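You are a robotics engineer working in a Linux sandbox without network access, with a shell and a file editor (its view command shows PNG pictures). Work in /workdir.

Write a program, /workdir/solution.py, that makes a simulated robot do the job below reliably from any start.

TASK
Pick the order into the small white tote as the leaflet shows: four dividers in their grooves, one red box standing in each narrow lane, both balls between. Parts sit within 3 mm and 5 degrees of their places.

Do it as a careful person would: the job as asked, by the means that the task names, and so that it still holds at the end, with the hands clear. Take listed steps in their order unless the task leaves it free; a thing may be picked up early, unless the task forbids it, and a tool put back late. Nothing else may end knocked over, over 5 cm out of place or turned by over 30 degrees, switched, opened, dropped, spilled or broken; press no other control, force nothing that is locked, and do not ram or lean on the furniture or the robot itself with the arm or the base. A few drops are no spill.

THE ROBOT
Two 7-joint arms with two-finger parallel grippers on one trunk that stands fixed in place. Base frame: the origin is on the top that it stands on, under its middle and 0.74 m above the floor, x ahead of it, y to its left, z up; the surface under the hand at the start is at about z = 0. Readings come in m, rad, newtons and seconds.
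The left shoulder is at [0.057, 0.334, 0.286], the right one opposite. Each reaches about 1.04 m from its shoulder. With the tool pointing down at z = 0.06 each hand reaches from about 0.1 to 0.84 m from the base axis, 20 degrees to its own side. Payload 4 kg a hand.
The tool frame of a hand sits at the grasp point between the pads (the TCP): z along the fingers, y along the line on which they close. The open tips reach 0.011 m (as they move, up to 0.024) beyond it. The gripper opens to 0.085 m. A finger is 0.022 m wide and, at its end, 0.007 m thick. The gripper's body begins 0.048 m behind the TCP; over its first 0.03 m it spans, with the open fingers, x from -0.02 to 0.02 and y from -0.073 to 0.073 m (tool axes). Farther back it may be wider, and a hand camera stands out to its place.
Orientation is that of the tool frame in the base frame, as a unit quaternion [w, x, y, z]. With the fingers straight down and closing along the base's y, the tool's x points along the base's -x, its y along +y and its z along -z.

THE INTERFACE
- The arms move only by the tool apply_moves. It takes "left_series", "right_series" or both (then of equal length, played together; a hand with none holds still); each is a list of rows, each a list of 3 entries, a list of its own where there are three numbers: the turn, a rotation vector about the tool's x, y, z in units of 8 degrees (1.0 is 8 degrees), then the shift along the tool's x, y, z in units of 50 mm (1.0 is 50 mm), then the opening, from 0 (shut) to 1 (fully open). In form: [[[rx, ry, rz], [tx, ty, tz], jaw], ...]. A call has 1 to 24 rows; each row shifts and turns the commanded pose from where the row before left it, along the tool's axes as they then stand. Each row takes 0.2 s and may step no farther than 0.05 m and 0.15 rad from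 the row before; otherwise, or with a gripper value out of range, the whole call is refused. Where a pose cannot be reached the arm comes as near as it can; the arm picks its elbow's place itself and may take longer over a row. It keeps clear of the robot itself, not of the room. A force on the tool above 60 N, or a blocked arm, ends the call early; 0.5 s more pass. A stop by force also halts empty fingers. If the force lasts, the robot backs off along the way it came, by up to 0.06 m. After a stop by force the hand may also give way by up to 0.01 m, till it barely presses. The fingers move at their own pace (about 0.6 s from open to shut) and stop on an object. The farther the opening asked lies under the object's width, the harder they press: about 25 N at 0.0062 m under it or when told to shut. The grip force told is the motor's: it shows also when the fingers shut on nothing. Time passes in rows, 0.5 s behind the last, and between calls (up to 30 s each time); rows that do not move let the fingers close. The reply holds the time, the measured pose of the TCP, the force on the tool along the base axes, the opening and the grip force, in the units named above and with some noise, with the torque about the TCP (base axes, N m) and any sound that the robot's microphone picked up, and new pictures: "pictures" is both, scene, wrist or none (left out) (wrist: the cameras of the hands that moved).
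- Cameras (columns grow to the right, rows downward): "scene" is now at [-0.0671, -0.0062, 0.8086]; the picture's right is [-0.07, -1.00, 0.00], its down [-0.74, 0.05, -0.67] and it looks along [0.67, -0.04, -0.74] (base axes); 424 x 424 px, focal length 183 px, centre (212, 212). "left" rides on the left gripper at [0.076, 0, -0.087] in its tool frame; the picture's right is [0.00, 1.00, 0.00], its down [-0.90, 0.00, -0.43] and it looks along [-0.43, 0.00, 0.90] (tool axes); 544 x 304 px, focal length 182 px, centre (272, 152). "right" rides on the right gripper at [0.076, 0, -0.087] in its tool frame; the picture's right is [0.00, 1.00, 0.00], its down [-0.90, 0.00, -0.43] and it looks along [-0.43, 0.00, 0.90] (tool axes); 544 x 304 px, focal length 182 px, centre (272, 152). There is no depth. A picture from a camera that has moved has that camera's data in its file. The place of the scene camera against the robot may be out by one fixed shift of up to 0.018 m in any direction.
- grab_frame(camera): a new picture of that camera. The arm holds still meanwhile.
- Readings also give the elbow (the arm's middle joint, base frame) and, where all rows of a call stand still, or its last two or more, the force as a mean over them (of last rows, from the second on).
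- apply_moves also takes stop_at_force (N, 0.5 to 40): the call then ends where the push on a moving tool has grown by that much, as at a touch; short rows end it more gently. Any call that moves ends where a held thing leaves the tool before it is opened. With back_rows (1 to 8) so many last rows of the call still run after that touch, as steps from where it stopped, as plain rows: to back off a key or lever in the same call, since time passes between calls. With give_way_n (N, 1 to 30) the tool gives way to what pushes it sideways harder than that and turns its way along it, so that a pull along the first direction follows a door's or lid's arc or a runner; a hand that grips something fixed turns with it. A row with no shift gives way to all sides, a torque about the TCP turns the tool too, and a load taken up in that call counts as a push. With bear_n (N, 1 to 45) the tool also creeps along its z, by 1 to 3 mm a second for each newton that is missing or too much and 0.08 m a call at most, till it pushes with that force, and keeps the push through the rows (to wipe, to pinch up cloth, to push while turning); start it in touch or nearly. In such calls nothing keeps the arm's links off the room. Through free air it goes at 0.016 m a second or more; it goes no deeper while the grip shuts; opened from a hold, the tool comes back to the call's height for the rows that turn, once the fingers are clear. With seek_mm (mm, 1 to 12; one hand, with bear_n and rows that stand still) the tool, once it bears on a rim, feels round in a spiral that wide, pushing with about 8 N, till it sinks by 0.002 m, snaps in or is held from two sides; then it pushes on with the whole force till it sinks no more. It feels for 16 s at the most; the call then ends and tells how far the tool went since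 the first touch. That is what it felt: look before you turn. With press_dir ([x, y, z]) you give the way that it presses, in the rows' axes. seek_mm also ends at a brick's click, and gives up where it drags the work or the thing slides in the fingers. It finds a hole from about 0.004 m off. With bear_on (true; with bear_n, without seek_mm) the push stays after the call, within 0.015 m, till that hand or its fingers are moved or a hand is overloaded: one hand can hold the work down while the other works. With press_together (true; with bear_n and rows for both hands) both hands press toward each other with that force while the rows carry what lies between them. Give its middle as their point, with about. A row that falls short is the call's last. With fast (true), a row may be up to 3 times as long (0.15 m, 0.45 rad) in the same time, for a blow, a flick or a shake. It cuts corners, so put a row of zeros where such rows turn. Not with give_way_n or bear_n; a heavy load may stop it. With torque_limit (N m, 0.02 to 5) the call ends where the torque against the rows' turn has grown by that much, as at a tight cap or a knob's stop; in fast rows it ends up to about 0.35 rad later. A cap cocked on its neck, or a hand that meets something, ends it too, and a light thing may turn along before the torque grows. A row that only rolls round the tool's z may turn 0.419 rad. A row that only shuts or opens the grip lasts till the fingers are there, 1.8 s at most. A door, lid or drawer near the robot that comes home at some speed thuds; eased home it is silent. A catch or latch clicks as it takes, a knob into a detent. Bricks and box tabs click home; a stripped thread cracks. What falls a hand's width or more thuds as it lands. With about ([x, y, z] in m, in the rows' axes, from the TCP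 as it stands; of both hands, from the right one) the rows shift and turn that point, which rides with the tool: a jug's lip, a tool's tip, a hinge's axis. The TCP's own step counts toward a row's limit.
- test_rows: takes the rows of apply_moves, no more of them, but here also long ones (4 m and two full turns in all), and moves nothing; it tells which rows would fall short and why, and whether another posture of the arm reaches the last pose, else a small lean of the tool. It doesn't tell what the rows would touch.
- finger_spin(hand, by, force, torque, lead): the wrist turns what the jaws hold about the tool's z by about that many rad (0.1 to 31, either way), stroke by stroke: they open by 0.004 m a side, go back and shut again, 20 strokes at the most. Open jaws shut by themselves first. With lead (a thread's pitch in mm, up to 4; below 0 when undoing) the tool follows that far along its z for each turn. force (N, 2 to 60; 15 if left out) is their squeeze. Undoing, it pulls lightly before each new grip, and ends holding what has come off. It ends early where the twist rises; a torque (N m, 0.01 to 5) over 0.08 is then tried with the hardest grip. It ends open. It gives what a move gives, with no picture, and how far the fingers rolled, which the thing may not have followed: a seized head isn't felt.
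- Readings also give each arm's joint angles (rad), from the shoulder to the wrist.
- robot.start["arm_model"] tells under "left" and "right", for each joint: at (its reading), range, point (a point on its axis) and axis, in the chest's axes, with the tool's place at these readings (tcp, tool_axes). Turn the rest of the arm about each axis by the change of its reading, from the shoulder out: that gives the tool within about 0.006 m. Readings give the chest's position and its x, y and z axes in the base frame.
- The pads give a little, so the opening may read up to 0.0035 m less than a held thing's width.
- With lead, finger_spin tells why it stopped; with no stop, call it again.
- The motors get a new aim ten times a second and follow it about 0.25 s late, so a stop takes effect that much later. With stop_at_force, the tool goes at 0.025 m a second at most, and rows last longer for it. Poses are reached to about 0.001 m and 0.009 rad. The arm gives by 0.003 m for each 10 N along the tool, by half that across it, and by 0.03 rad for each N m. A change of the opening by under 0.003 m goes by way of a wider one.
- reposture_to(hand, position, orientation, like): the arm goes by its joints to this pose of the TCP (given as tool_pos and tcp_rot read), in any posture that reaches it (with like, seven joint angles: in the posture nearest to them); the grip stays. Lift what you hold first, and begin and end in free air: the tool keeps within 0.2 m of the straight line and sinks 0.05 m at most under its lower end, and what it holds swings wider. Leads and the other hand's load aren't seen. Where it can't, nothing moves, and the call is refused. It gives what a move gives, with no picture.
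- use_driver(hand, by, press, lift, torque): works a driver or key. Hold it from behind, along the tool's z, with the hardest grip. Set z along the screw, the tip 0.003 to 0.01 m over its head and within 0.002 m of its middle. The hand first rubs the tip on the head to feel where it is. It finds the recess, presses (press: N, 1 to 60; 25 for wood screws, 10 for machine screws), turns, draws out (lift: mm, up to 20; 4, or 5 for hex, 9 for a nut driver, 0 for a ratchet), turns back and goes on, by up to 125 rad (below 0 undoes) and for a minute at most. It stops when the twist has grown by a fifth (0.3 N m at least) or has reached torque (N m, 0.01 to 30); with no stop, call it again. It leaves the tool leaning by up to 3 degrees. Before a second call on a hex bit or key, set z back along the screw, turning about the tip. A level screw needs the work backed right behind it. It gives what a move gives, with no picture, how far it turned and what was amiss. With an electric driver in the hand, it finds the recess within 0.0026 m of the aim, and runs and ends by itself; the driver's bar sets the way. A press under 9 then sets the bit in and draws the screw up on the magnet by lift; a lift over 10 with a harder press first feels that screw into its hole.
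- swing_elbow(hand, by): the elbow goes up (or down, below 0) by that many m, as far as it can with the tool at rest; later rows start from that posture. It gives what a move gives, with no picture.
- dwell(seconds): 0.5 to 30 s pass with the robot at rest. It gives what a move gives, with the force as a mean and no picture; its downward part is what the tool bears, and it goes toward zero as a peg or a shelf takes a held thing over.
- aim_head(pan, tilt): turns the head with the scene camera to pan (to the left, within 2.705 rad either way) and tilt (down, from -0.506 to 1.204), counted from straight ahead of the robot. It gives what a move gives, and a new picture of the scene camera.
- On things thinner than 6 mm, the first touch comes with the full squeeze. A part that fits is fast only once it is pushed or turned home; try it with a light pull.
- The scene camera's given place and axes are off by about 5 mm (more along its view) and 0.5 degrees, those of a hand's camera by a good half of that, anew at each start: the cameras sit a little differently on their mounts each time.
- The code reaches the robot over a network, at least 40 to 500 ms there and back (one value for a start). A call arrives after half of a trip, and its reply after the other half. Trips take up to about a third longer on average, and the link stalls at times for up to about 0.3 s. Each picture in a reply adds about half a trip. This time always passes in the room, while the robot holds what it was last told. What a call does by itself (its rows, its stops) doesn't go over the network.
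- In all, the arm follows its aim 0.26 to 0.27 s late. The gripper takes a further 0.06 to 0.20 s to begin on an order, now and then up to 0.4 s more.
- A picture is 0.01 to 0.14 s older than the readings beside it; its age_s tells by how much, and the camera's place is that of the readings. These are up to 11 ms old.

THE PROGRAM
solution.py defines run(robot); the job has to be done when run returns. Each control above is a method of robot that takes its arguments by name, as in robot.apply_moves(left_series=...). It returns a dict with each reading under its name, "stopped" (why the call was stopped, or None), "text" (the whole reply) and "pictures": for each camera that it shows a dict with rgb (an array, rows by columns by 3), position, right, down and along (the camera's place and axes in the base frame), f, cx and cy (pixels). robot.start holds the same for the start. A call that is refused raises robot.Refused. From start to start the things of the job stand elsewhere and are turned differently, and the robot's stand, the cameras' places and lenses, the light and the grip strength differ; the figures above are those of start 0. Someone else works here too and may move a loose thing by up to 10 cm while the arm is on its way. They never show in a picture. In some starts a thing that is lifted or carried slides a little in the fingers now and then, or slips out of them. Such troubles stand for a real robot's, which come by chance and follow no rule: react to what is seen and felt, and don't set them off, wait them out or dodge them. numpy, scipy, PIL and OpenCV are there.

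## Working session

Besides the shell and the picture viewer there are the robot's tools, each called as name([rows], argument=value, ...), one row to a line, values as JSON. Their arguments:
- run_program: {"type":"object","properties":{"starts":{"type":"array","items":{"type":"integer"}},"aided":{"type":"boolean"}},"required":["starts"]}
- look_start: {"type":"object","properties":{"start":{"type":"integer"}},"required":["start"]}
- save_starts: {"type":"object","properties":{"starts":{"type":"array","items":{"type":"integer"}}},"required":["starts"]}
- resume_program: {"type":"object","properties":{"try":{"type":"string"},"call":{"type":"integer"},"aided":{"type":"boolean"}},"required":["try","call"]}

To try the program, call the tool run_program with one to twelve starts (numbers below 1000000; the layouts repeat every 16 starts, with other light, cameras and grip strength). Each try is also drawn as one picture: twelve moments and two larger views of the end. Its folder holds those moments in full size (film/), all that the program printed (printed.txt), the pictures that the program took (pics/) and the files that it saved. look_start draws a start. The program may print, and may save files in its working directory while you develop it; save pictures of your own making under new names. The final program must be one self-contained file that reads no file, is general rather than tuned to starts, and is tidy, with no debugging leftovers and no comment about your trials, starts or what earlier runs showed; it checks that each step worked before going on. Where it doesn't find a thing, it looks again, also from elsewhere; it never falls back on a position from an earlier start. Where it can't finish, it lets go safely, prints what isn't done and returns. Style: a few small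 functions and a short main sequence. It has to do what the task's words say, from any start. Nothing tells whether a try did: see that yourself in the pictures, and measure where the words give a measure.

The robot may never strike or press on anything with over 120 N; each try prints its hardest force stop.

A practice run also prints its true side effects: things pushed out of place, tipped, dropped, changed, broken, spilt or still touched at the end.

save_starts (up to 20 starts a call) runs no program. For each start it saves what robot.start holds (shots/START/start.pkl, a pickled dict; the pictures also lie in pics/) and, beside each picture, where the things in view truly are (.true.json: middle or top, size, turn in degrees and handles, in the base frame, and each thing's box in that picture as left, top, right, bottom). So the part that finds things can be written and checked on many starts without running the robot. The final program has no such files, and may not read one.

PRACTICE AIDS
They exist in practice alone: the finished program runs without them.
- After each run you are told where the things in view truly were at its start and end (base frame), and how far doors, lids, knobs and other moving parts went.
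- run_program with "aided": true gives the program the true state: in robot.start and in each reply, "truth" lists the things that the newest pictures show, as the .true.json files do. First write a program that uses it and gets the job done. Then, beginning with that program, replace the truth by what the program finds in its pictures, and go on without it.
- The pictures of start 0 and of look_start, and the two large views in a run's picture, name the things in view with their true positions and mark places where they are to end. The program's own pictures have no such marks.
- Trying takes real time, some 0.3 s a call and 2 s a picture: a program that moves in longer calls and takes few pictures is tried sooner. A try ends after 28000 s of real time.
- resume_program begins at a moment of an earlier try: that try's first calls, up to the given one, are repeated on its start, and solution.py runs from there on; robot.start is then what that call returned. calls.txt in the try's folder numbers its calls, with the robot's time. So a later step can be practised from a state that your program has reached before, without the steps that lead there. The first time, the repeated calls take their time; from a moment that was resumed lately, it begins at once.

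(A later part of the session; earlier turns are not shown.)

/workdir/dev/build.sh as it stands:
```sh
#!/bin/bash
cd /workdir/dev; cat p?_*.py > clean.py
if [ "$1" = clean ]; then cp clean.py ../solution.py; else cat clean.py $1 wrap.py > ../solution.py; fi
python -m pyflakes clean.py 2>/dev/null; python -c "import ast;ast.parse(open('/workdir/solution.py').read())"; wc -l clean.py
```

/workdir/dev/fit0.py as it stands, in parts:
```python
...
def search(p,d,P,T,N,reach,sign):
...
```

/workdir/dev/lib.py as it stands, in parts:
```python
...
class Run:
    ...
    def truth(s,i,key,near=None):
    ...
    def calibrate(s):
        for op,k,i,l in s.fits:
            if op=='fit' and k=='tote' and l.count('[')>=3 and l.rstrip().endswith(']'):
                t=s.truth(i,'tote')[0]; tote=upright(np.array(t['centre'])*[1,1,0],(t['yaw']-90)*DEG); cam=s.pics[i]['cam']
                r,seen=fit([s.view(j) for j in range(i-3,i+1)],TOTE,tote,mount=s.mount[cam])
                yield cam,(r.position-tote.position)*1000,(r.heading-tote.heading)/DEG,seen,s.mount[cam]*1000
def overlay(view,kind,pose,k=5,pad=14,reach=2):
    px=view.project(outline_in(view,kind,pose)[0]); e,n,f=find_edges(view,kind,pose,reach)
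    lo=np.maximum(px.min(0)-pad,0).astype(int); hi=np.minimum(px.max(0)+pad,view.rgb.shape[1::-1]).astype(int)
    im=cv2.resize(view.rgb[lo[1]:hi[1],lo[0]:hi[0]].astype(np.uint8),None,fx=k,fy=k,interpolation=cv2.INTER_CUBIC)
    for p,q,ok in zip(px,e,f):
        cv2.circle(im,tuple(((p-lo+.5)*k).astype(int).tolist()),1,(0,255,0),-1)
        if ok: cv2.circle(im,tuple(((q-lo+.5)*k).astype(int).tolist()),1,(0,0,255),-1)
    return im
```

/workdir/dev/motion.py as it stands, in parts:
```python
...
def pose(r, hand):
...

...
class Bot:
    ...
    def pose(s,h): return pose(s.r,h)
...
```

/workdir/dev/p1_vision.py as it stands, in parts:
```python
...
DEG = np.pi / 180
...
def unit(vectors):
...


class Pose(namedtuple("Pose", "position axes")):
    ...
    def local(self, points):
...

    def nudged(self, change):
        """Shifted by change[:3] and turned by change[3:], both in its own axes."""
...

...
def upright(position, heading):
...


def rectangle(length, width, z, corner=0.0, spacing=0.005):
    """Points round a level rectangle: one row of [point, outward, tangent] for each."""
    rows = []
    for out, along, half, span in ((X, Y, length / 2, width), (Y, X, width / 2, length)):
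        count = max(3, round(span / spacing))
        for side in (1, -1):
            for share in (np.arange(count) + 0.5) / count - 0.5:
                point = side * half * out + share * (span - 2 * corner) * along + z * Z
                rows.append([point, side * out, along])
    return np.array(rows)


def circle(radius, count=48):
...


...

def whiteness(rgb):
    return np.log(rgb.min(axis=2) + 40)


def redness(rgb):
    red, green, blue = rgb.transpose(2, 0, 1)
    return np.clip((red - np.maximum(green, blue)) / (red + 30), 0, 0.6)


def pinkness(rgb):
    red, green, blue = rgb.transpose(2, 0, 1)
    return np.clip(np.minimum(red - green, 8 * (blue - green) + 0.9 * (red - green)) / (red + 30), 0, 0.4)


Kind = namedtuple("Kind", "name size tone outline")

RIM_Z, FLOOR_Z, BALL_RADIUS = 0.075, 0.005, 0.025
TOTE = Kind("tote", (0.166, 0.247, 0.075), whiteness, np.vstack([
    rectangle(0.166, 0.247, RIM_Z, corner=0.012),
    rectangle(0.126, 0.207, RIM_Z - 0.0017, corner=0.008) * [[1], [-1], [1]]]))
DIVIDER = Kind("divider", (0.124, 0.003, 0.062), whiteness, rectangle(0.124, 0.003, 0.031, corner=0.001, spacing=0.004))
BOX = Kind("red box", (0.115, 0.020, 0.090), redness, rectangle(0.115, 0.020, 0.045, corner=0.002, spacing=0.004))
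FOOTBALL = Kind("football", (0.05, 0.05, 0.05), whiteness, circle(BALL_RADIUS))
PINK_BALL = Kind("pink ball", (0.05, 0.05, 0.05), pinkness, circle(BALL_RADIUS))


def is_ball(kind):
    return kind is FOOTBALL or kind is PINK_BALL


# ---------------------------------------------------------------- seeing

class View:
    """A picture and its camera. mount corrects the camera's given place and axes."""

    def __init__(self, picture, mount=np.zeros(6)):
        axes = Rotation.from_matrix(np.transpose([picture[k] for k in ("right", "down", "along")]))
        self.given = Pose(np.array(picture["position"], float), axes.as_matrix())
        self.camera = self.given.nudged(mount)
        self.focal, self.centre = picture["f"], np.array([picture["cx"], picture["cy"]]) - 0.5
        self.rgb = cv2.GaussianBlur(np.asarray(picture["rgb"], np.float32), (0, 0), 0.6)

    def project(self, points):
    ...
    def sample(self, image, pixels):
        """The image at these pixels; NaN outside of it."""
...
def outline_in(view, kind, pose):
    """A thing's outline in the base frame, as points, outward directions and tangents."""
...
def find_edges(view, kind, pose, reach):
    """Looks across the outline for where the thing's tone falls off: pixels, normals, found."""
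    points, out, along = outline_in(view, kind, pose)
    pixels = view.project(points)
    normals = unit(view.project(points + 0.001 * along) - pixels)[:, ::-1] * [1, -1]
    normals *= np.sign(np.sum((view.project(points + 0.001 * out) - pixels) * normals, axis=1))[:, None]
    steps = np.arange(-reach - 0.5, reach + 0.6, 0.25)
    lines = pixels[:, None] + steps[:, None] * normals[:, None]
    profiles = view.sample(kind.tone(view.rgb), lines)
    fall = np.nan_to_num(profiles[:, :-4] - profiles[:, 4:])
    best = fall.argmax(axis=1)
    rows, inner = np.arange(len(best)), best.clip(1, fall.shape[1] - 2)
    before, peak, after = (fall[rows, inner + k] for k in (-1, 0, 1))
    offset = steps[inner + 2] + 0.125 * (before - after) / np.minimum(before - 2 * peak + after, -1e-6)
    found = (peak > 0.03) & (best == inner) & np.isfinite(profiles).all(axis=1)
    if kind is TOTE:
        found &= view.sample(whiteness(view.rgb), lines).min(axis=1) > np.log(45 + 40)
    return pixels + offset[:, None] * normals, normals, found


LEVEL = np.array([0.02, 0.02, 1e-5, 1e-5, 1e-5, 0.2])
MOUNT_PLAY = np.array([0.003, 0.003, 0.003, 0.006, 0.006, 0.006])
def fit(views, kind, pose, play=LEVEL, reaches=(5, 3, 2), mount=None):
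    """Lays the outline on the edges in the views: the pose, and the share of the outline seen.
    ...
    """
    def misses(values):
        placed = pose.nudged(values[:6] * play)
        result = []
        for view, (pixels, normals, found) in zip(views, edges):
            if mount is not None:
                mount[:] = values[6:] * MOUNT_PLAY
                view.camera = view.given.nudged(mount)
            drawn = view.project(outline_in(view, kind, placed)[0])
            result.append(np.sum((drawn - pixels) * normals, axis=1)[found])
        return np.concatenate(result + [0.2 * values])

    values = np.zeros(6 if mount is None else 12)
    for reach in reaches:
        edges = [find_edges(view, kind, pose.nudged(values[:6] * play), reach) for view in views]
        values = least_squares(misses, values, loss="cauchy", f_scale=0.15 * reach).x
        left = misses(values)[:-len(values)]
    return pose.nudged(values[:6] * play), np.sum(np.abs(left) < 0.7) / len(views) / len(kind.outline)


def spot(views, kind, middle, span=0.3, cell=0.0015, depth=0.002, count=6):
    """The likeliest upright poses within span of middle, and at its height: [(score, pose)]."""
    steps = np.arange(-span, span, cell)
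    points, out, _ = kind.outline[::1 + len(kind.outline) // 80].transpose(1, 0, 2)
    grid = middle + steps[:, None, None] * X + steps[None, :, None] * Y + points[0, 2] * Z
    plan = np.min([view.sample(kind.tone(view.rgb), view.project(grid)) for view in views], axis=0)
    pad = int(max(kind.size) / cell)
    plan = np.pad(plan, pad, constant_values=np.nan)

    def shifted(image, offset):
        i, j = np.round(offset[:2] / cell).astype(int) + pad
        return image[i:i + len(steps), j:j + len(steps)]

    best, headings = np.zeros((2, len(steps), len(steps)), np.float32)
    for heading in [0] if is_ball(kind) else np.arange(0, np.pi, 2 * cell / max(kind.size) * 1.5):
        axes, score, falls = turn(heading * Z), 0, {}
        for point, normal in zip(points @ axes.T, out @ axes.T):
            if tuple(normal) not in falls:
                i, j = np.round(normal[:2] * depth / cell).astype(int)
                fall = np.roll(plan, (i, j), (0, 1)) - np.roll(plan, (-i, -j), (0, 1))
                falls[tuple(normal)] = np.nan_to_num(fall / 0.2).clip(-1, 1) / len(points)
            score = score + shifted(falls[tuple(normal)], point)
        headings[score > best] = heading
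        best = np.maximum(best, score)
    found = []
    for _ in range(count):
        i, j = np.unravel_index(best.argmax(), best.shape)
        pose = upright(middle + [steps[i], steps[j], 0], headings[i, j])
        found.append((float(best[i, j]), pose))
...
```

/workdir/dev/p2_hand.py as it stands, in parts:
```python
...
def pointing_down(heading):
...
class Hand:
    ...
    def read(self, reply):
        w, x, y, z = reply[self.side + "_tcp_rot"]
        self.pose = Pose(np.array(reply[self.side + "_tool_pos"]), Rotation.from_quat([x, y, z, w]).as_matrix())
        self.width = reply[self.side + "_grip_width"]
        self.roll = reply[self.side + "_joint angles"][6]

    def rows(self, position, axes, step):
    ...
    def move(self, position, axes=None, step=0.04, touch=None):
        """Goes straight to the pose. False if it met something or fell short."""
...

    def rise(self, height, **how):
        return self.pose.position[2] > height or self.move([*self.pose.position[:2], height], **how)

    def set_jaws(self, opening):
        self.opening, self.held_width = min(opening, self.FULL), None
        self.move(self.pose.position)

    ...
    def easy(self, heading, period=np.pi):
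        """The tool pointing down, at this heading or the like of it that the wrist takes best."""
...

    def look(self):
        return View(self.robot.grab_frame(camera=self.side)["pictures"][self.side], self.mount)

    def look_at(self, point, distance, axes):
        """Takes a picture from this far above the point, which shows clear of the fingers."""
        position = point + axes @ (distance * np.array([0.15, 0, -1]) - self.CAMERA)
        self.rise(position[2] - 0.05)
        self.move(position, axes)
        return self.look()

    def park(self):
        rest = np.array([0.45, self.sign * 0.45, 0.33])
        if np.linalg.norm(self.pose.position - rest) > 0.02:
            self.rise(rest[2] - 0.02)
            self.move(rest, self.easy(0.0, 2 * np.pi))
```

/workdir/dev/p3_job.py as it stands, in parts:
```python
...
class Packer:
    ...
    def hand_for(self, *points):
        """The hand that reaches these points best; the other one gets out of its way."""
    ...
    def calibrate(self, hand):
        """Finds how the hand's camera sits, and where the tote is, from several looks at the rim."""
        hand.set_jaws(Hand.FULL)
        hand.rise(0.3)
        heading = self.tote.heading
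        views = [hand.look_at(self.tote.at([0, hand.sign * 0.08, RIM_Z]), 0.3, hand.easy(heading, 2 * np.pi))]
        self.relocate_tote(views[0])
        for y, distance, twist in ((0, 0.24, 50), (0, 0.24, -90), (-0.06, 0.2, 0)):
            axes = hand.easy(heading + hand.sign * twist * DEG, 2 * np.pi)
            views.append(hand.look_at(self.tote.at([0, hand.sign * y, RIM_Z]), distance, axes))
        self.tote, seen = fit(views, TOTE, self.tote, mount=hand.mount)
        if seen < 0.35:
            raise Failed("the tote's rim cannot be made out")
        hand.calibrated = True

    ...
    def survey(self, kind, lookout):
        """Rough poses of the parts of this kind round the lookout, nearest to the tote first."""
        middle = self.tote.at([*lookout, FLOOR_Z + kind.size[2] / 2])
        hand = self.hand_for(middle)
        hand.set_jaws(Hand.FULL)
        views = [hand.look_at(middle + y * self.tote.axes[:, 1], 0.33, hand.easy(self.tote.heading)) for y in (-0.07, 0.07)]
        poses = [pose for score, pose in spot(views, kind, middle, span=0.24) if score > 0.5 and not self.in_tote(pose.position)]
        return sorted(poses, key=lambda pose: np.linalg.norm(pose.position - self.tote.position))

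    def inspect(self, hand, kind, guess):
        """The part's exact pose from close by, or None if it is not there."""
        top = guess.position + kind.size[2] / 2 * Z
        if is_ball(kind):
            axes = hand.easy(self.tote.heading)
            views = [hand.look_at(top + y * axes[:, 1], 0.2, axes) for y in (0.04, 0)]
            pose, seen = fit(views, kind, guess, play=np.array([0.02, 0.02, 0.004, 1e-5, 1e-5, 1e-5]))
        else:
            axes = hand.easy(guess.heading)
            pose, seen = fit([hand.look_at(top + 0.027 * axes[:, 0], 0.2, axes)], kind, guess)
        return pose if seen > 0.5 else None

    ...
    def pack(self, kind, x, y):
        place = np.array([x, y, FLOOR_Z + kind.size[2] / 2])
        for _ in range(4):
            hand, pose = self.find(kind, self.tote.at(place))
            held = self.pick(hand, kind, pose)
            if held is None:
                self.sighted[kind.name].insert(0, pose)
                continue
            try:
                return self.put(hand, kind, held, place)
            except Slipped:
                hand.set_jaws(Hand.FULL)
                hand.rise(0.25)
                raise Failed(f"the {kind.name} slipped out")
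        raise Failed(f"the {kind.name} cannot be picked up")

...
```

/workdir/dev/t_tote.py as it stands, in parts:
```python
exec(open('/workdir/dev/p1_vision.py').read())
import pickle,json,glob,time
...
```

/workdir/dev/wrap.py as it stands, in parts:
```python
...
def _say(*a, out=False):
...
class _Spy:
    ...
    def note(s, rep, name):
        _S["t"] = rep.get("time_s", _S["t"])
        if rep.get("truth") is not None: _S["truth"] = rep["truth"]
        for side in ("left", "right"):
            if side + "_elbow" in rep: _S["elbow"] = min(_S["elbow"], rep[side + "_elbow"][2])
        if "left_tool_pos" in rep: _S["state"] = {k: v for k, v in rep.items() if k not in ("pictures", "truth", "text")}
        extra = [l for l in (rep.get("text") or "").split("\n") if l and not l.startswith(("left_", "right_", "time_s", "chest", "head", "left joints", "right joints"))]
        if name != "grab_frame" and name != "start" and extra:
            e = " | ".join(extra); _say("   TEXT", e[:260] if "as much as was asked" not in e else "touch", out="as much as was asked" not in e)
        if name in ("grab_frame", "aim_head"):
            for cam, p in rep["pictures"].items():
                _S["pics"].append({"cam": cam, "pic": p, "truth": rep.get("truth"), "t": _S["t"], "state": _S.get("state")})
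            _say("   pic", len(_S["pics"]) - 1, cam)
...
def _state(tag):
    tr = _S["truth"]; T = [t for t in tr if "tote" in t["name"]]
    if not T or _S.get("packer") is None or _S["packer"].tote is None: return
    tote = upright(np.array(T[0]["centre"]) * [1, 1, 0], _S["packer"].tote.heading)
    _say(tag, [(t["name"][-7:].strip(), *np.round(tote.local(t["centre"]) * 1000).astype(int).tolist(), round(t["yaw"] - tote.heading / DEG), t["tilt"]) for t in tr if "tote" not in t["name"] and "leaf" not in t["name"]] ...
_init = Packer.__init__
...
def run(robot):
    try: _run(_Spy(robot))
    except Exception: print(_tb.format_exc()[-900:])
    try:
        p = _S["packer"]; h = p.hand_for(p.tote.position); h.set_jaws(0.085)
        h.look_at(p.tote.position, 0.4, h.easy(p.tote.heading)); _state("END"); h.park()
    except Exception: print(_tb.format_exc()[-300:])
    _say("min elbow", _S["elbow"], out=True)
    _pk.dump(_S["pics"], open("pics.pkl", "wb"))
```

View /tmp/a.png

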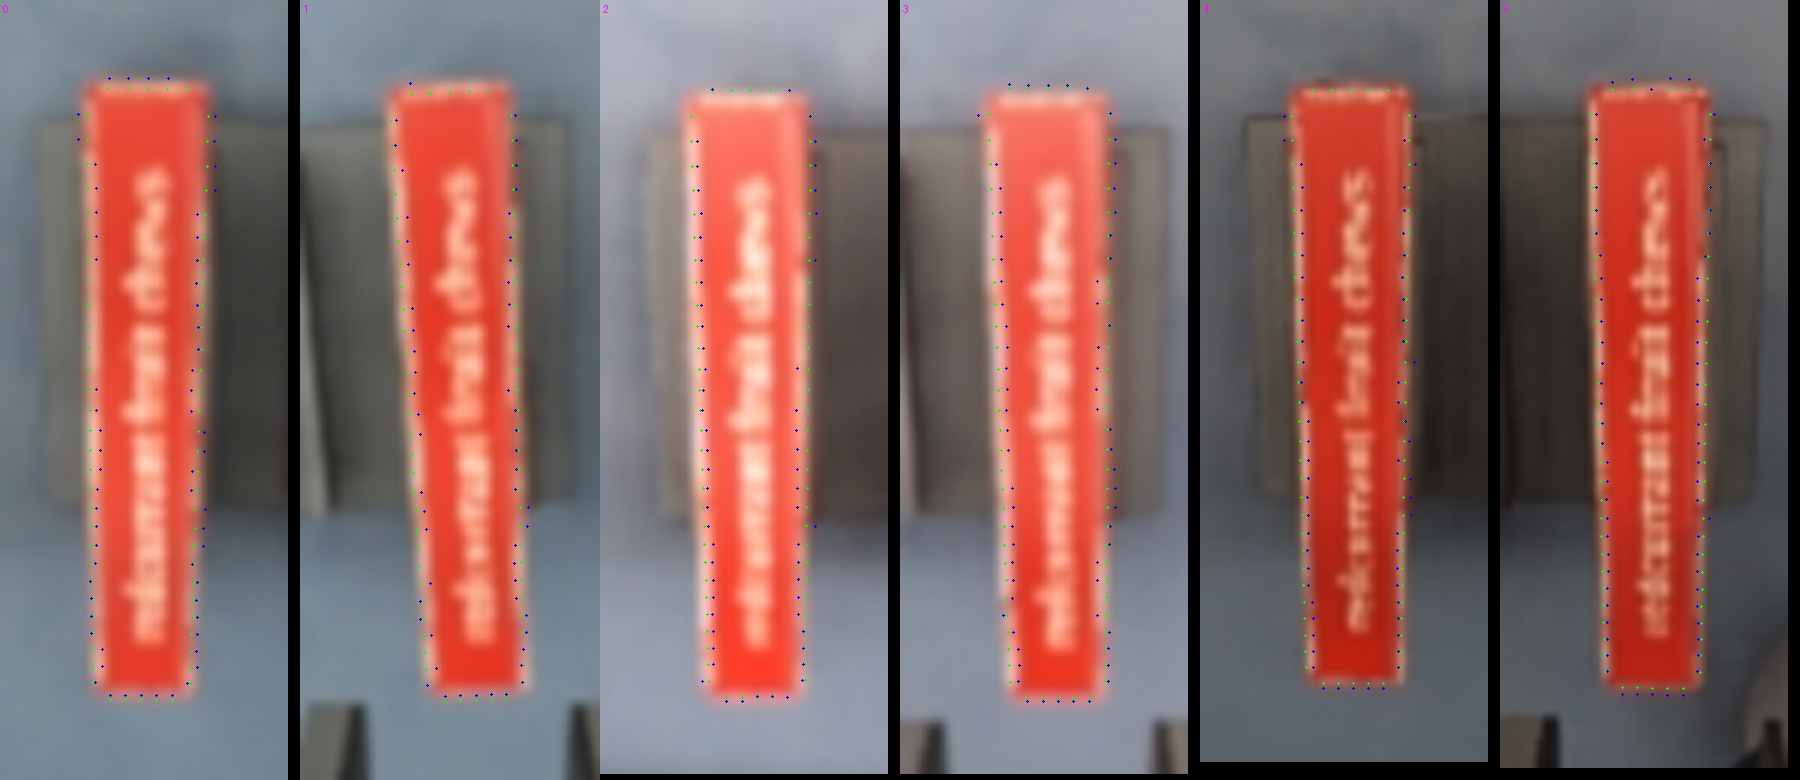

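```bash
cd /workdir/dev; python - <<'E'
s=open('p1_vision.py').read()
a=s.index('def whiteness'); b=s.index('def is_ball')
s=s[:a]+'''def whiteness(rgb):
    return rgb.min(axis=2)


def warmth(rgb):
    return rgb[..., 0] - 0.3 * rgb[..., 2]


def redness(rgb):
    red, green, blue = rgb.transpose(2, 0, 1)
    return np.clip((red - np.maximum(green, blue)) / (red + 0.1), 0.1, 0.6) / 2


def pinkness(rgb):
    red, green, blue = rgb.transpose(2, 0, 1)
    return np.clip(np.minimum(red - green, 8 * (blue - green) + 1.2 * (red - green)) / (red + 0.1), 0.1, 0.4) / 2


def black_or_white(rgb):
    middle = np.median(rgb[:len(rgb) // 2].mean(axis=2))
    return np.clip(np.maximum(rgb.min(axis=2) - middle, 2 * (0.7 * middle - rgb.max(axis=2))), 0, 0.35)


# colour tells a thing from what lies round it; shade places its edges exactly.
Kind = namedtuple("Kind", "name size colour shade outline")

RIM_Z, FLOOR_Z, BALL_RADIUS = 0.075, 0.005, 0.025
TOTE = Kind("tote", (0.166, 0.247, 0.075), whiteness, whiteness, np.vstack([
    rectangle(0.166, 0.247, RIM_Z, corner=0.012),
    rectangle(0.126, 0.207, RIM_Z - 0.0017, corner=0.008) * [[1], [-1], [1]]]))
DIVIDER = Kind("divider", (0.124, 0.003, 0.062), whiteness, whiteness, rectangle(0.124, 0.003, 0.031, corner=0.001))
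BOX = Kind("red box", (0.115, 0.020, 0.090), redness, warmth, rectangle(0.115, 0.020, 0.045, corner=0.002))
FOOTBALL = Kind("football", (0.05, 0.05, 0.05), black_or_white, black_or_white, circle(BALL_RADIUS))
PINK_BALL = Kind("pink ball", (0.05, 0.05, 0.05), pinkness, pinkness, circle(BALL_RADIUS))


'''+s[b:]
s=s.replace("spacing=0.005","spacing=0.004").replace('np.float32), (0, 0), 0.6)','np.float32) / 255, (0, 0), 0.6)')
s=s.replace("view.sample(kind.tone(view.rgb), lines)","view.sample(kind.shade(view.rgb), lines)").replace("kind.tone(view.rgb), view.project(grid)","kind.colour(view.rgb), view.project(grid)")
s=s.replace("(peak > 0.03)","(peak > 0.012)").replace("fall / 0.2)","fall / 0.1)")
s=s.replace("""        found &= view.sample(whiteness(view.rgb), lines).min(axis=1) > np.log(45 + 40)
""","""        hidden = (view.rgb.max(axis=2) < 0.25) | (redness(view.rgb) > 0.12)
        found &= view.sample(hidden.astype(float), lines).max(axis=1) == 0
""")
s=s.replace("LEVEL = np.array([0.02, 0.02, 1e-5, 1e-5, 1e-5, 0.2])","LEVEL = np.array([0.02, 0.02, 0, 0, 0, 0.2])")
a=s.index('    def misses'); b=s.index('def spot')
s=s[:a]+'''    def misses(values):
        placed, spread = pose.nudged(values[:6] * play), values[6]
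        result = []
        for view, (pixels, normals, found) in zip(views, edges):
            if mount is not None:
                mount[:] = values[7:] * MOUNT_PLAY
                view.camera = view.given.nudged(mount)
            drawn = view.project(outline_in(view, kind, placed)[0])
            result.append(np.sum((drawn - pixels) * normals, axis=1)[found] + 0.2 * spread)
        return np.concatenate(result)

    def costs(values):
        miss = misses(values) / (0.15 * reach)
        return np.r_[np.sign(miss) * np.sqrt(np.log1p(miss ** 2)), values]

    values = np.zeros(7 if mount is None else 13)
    for reach in reaches:
        edges = [find_edges(view, kind, pose.nudged(values[:6] * play), reach) for view in views]
        values = least_squares(costs, values, method="lm").x
        close = np.abs(misses(values)) < 0.7
    return pose.nudged(values[:6] * play), close.sum() / len(views) / len(kind.outline)


'''+s[b:]
open('p1_vision.py','w').write(s)
s=open('p3_job.py').read().replace("0.004, 1e-5, 1e-5, 1e-5","0.004, 0, 0, 0"); open('p3_job.py','w').write(s)
s=open('lib.py').read().replace("view.rgb[lo[1]:hi[1],lo[0]:hi[0]].astype","(255*view.rgb[lo[1]:hi[1],lo[0]:hi[0]]).astype").replace("(r.heading-tote.heading)/DEG,seen,","round(float(r.heading-tote.heading)/DEG,2),round(float(seen),2),"); open('lib.py','w').write(s)
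E
./build.sh; cat > t_fit.py <<'E'
from lib import *
KEY={'tote':(TOTE,'tote'),'divider':(DIVIDER,'divider'),'red box':(BOX,'red box'),'football':(FOOTBALL,'football'),'pink ball':(PINK_BALL,'toy ball')}
for name in sys.argv[1:]:
    r=Run(name); print(name,*r.calibrate(),sep='\n  ')
    out={k:[] for k in KEY}
    for op,k,i,l in r.fits:
        kind,key=KEY[k]
        if op=='spot':
            if k in('football',):
                t=r.truth(i,key)
                if t: print('  spot',k,[(round(s,2),*np.round((p.position-t[0]['centre'])[:2]*1000).astype(int).tolist()) for s,p in spot([r.view(i-1),r.view(i)],kind,np.array(t[0]['centre'])+[-.0805,.0507,0],span=.24,count=3)])
            continue
        pos=np.array(re.search(r'\[(.*?)\]',l)[1].split(),float)/1000
        try: t=r.truth(i,key,pos)
        except ValueError: continue
        if np.linalg.norm((pos-t['centre'])[:2])>.01: continue
        c=np.array(t['centre'])*([1,1,0] if k=='tote' else 1); T=upright(c,(t['yaw']-(90 if k in('tote','divider') else 0))*DEG)
        g=upright(np.r_[pos[:2]+[.001,-.001],c[2]],T.heading+.01)
        if is_ball(kind): p,seen=fit([r.view(i-1),r.view(i)],kind,g,play=np.array([.02,.02,.004,0,0,0]))
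        else: p,seen=fit([r.view(i)],kind,g)
        e=T.local(p.position)*1000
        out[k].append('(%.1f %.1f %.2f|%.2f)'%(e[0],e[1],e[2] if is_ball(kind) else ((p.heading-T.heading)/DEG+90)%180-90,seen))
    for k in out: print('  ',k,*out[k])
E
python t_fit.py 011_start0 011_start3 011_start6 011_start9
```

```text
520 clean.py
011_start0
  ('left', array([0.5, 0.7, 0. ]), 0.0, 0.79, array([-0.2,  0.3, -4.5, -1.3, -2.5,  4.3]))
  ('right', array([1. , 0.7, 0. ]), 0.2, 0.84, array([-0.3,  0.9,  0.1,  5. ,  2.3, -1.6]))
  spot football [(0.59, 2, 1), (0.36, -251, -62), (0.34, -205, -147)]
   tote (0.5 0.7 0.09|0.86) (0.4 0.8 0.06|0.75) (0.8 0.7 -0.10|0.78) (0.3 0.7 -0.01|0.82) (0.6 0.8 -0.12|0.78) (0.4 1.0 -0.12|0.74) (1.0 0.4 0.20|0.94) (1.0 0.8 0.25|0.78) (1.4 0.8 0.17|0.76) (1.3 0.8 0.18|0.70) (1.0 0.5 0.08|0.65) (1.0 0.3 0.11|0.55) (1.3 0.6 0.13|0.42) (0.5 0.6 0.00|0.45)
   divider (0.7 2.3 -0.07|0.94) (0.0 -1.3 -0.17|0.91) (0.1 2.4 -0.05|0.81) (-0.8 -0.3 -0.12|0.85) (0.1 2.6 0.01|0.82) (0.0 2.5 0.20|0.75)
   red box (-0.8 -0.1 0.33|1.00) (-1.2 0.0 0.16|1.00) (-1.4 -0.2 0.13|0.99) (-1.1 -0.1 0.22|1.00)
   football (1.4 -0.4 -1.84|0.60)
   pink ball (1.0 -0.6 -0.03|0.90)
011_start3
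  ('left', array([ 0.1, -0. ,  0. ]), -0.03, 0.8, array([-2.3,  0.2,  1.5, -0.6,  4.1, -6.3]))
  ('right', array([-0.4, -0.1,  0. ]), -0.46, 0.81, array([ 2.8, -0.7,  3.2, -6.6, -1.6,  9.7]))
  spot football [(0.75, -1, 1), (0.43, -175, -113), (0.29, -232, -138)]
   tote (0.0 0.1 0.06|0.85) (0.0 -0.0 -0.06|0.76) (-0.0 0.1 0.09|0.76) (0.2 -0.4 -0.01|0.83) (0.2 -0.2 0.00|0.84) (0.5 -0.2 0.09|0.76) (-0.5 0.3 -0.40|0.88) (-0.4 -0.3 -0.56|0.79) (-0.5 0.5 -0.41|0.79) (-0.4 0.3 -0.35|0.74) (0.4 -0.2 -0.46|0.64) (0.5 -0.4 -0.34|0.52) (1.1 0.1 -0.06|0.43)
   divider (0.3 1.6 0.19|0.74) (-0.4 -1.7 -0.34|0.79) (0.1 1.8 0.27|0.76) (-0.3 -0.8 0.20|0.76) (-1.2 -0.1 -0.18|0.81)
   red box (0.5 -1.0 -0.15|1.00) (0.3 -0.6 -0.34|1.00) (0.1 -0.4 -0.46|1.00) (0.7 -0.7 -0.21|1.00)
   football
   pink ball
011_start6
  ('left', array([ 0. , -0.4,  0. ]), 0.17, 0.83, array([-0.2, -1.3, -0.9,  4.4,  2. , -8.3]))
  ('right', array([-0.3, -0.8,  0. ]), 0.03, 0.6, array([-0.9,  0.6,  4.1, -3.5,  1.4,  3.2]))
  spot football [(0.73, 2, 0), (0.46, -203, 43), (0.33, -145, -60)]
   tote (0.3 -0.3 0.15|0.89) (0.3 -0.3 0.20|0.79) (0.4 -0.4 0.15|0.78) (0.7 -0.0 0.64|0.81) (0.6 -0.1 -0.26|0.76) (0.1 -0.7 -0.22|0.75) (1.1 -0.3 0.13|0.75) (0.8 -0.5 -0.02|0.72) (0.8 -0.3 0.06|0.68) (0.4 -0.3 0.07|0.55) (1.4 -0.6 0.09|0.30) (0.1 -1.1 0.02|0.70) (0.3 -0.7 0.05|0.63)
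   divider (-0.1 1.6 -0.02|0.81) (0.9 -1.8 0.12|0.93) (0.4 1.1 0.36|0.82) (0.1 -1.6 -0.13|0.78)
   red box (-0.1 0.2 0.16|1.00) (-0.4 0.0 0.17|1.00) (-0.1 -0.1 0.27|1.00) (0.0 -0.3 0.48|0.97) (0.1 0.4 0.21|1.00)
   football
   pink ball
011_start9
  ('left', array([-0.2, -0.2,  0. ]), 0.06, 0.83, array([-4.1, -0.4, -4.6,  0.4,  6.9, -2.8]))
  ('right', array([-0.8,  0.5,  0. ]), 0.13, 0.85, array([-1.5, -3.4,  5.5,  0.1,  1.9,  0.7]))
   tote (0.0 -0.0 0.08|0.91) (-0.2 -0.4 0.10|0.79) (-0.7 0.2 0.13|0.84) (-0.6 -0.1 0.08|0.84) (-0.7 -0.2 0.11|0.86) (-0.7 -0.4 -0.29|0.81) (-0.3 0.2 0.19|0.77) (-0.4 0.4 0.19|0.78) (-0.7 0.6 0.13|0.80) (-0.3 0.0 0.17|0.74) (-0.4 0.1 0.10|0.69) (-0.4 -0.6 0.13|0.73) (-0.8 0.3 0.19|0.96) (-0.9 0.6 0.07|0.79)
   divider (-0.6 1.5 0.32|0.87) (0.3 -1.5 0.07|0.90) (-0.8 1.4 0.13|0.96) (-0.7 -2.3 -0.03|0.88)
   red box (-1.2 1.7 0.18|0.76) (-1.1 1.9 0.13|0.79) (-1.3 1.7 0.22|0.85) (-0.9 1.7 0.21|0.90)
   football
   pink ball
```

```bash
cd /workdir/dev; python - <<'E'
s=open('p2_hand.py').read()
s=s.replace('''        self.roll = reply[self.side + "_joint angles"][6]
''','''        self.swivel, *_, self.roll = reply[self.side + "_joint angles"]
''')
a=s.index('    def rise'); b=s.index('    def set_jaws')
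s=s[:a]+'''    def in_reach(self, position, axes):
        """The position, drawn in toward the shoulder as far as the arm's length asks."""
        wrist = position - 0.31 * axes[:, 2] - self.shoulder
        spare = np.sqrt(max(0.72 ** 2 - wrist[2] ** 2, 0.01)) - np.linalg.norm(wrist[:2])
        return position + min(spare, 0) * unit(wrist * [1, 1, 0])

    def rise(self, height, **how):
        if self.pose.position[2] < height:
            self.move(self.in_reach(np.r_[self.pose.position[:2], height], self.axes), **how)

'''+s[b:]
a=s.index('    def look(self)')
s=s[:a]+'''    def look(self):
        return View(self.robot.grab_frame(camera=self.side)["pictures"][self.side], self.mount)

    def look_at(self, point, distance, axes):
        """Takes a picture from this far above the point, which shows clear of the fingers."""
        position = self.in_reach(point + axes @ (distance * np.array([0.15, 0, -1]) - self.CAMERA), axes)
        self.rise(position[2] - 0.05)
        self.move(position, axes)
        self.read(self.robot.dwell(seconds=0.5))
        return self.look()

    def park(self):
        """Waits off to its own side. An arm that is wound round at the shoulder unwinds there."""
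        rest = np.array([0.45, self.sign * 0.45, 0.35])
        if np.linalg.norm(self.pose.position - rest) > 0.02:
            self.rise(0.31)
            self.move(rest, self.easy(0.0, 2 * np.pi))
        if abs(self.swivel) > 1.3:
            try:
                self.read(self.robot.reposture_to(hand=self.side, position=rest.tolist(), orientation=[0, 1, 0, 0],
                                                  like=[-0.3, 0.3, 0, 1.5, 0, 1.3, 0]))
                self.axes = pointing_down(0.0)
            except self.robot.Refused:
                pass
'''
open('p2_hand.py','w').write(s)
s=open('p3_job.py').read()
s=s.replace('''        hand.set_jaws(Hand.FULL)
        hand.rise(0.3)
''','''        hand.set_jaws(Hand.FULL)
        hand.park()
''').replace("score > 0.5 and not","score > 0.45 and not").replace("seen > 0.5 else","seen > 0.45 else")
s=s.replace('''            except Slipped:
                hand.set_jaws(Hand.FULL)
''','''            except Slipped:
                self.lost = kind, hand, hand.pose.position
                hand.set_jaws(Hand.FULL)
''')
open('p3_job.py','w').write(s)
s=open('wrap.py').read()
s=s.replace('''    try:
        p = _S["packer"]; h =''','''    try:
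        p = _S["packer"]
        if getattr(p, "lost", None):
            kind, h, at = p.lost; _say("LOST", kind.name, h.side, "at", p.tote.local(at) * 1000, out=True)
            h = p.hand_for(at); ax = h.easy(p.tote.heading); c = p.tote.local(at) * [0.5, 1, 0]
            for d in ([0, -.14, .04], [0, -.05, .04], [0, .05, .04], [0, .14, .04], [.1, 0, .04], [-.06, 0, .04]): h.look_at(p.tote.at(c + d), 0.3, ax)
            _state("LOST")
        h =''').replace('_state("END"); h.park()','getattr(p, "lost", None) or _state("END"); h.park()')
s=s.replace('''    _say(tag, [(t["name"][-7:].strip(), *np.round(tote.local(t["centre"]) * 1000).astype(int).tolist(), round(t["yaw"] - tote.heading / DEG), t["tilt"]) for t in tr if "tote" not in t["name"] and "leaf" not in t["name"]], out=True)''',
'''    _say(tag, "; ".join("%s %d %d %d y%d t%d" % (t["name"].split()[-1][0:2], *np.round(tote.local(t["centre"]) * 1000), round(t["yaw"] - tote.heading / DEG), t["tilt"]) for t in tr if "tote" not in t["name"] and "leaf" not in t["name"]), out=True)''')
s=s.replace('''_say("   TEXT", e[:260] if "as much as was asked" not in e else "touch", out="as much as was asked" not in e)''','''_S["n"] = _S.get("n", 0) + ("as much as was asked" not in e); _say("   TEXT", e[:200] if "as much as was asked" not in e else "touch", out="as much as was asked" not in e and _S["n"] < 4)''')
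open('wrap.py','w').write(s)
E
./build.sh
```

```text
537 clean.py
```

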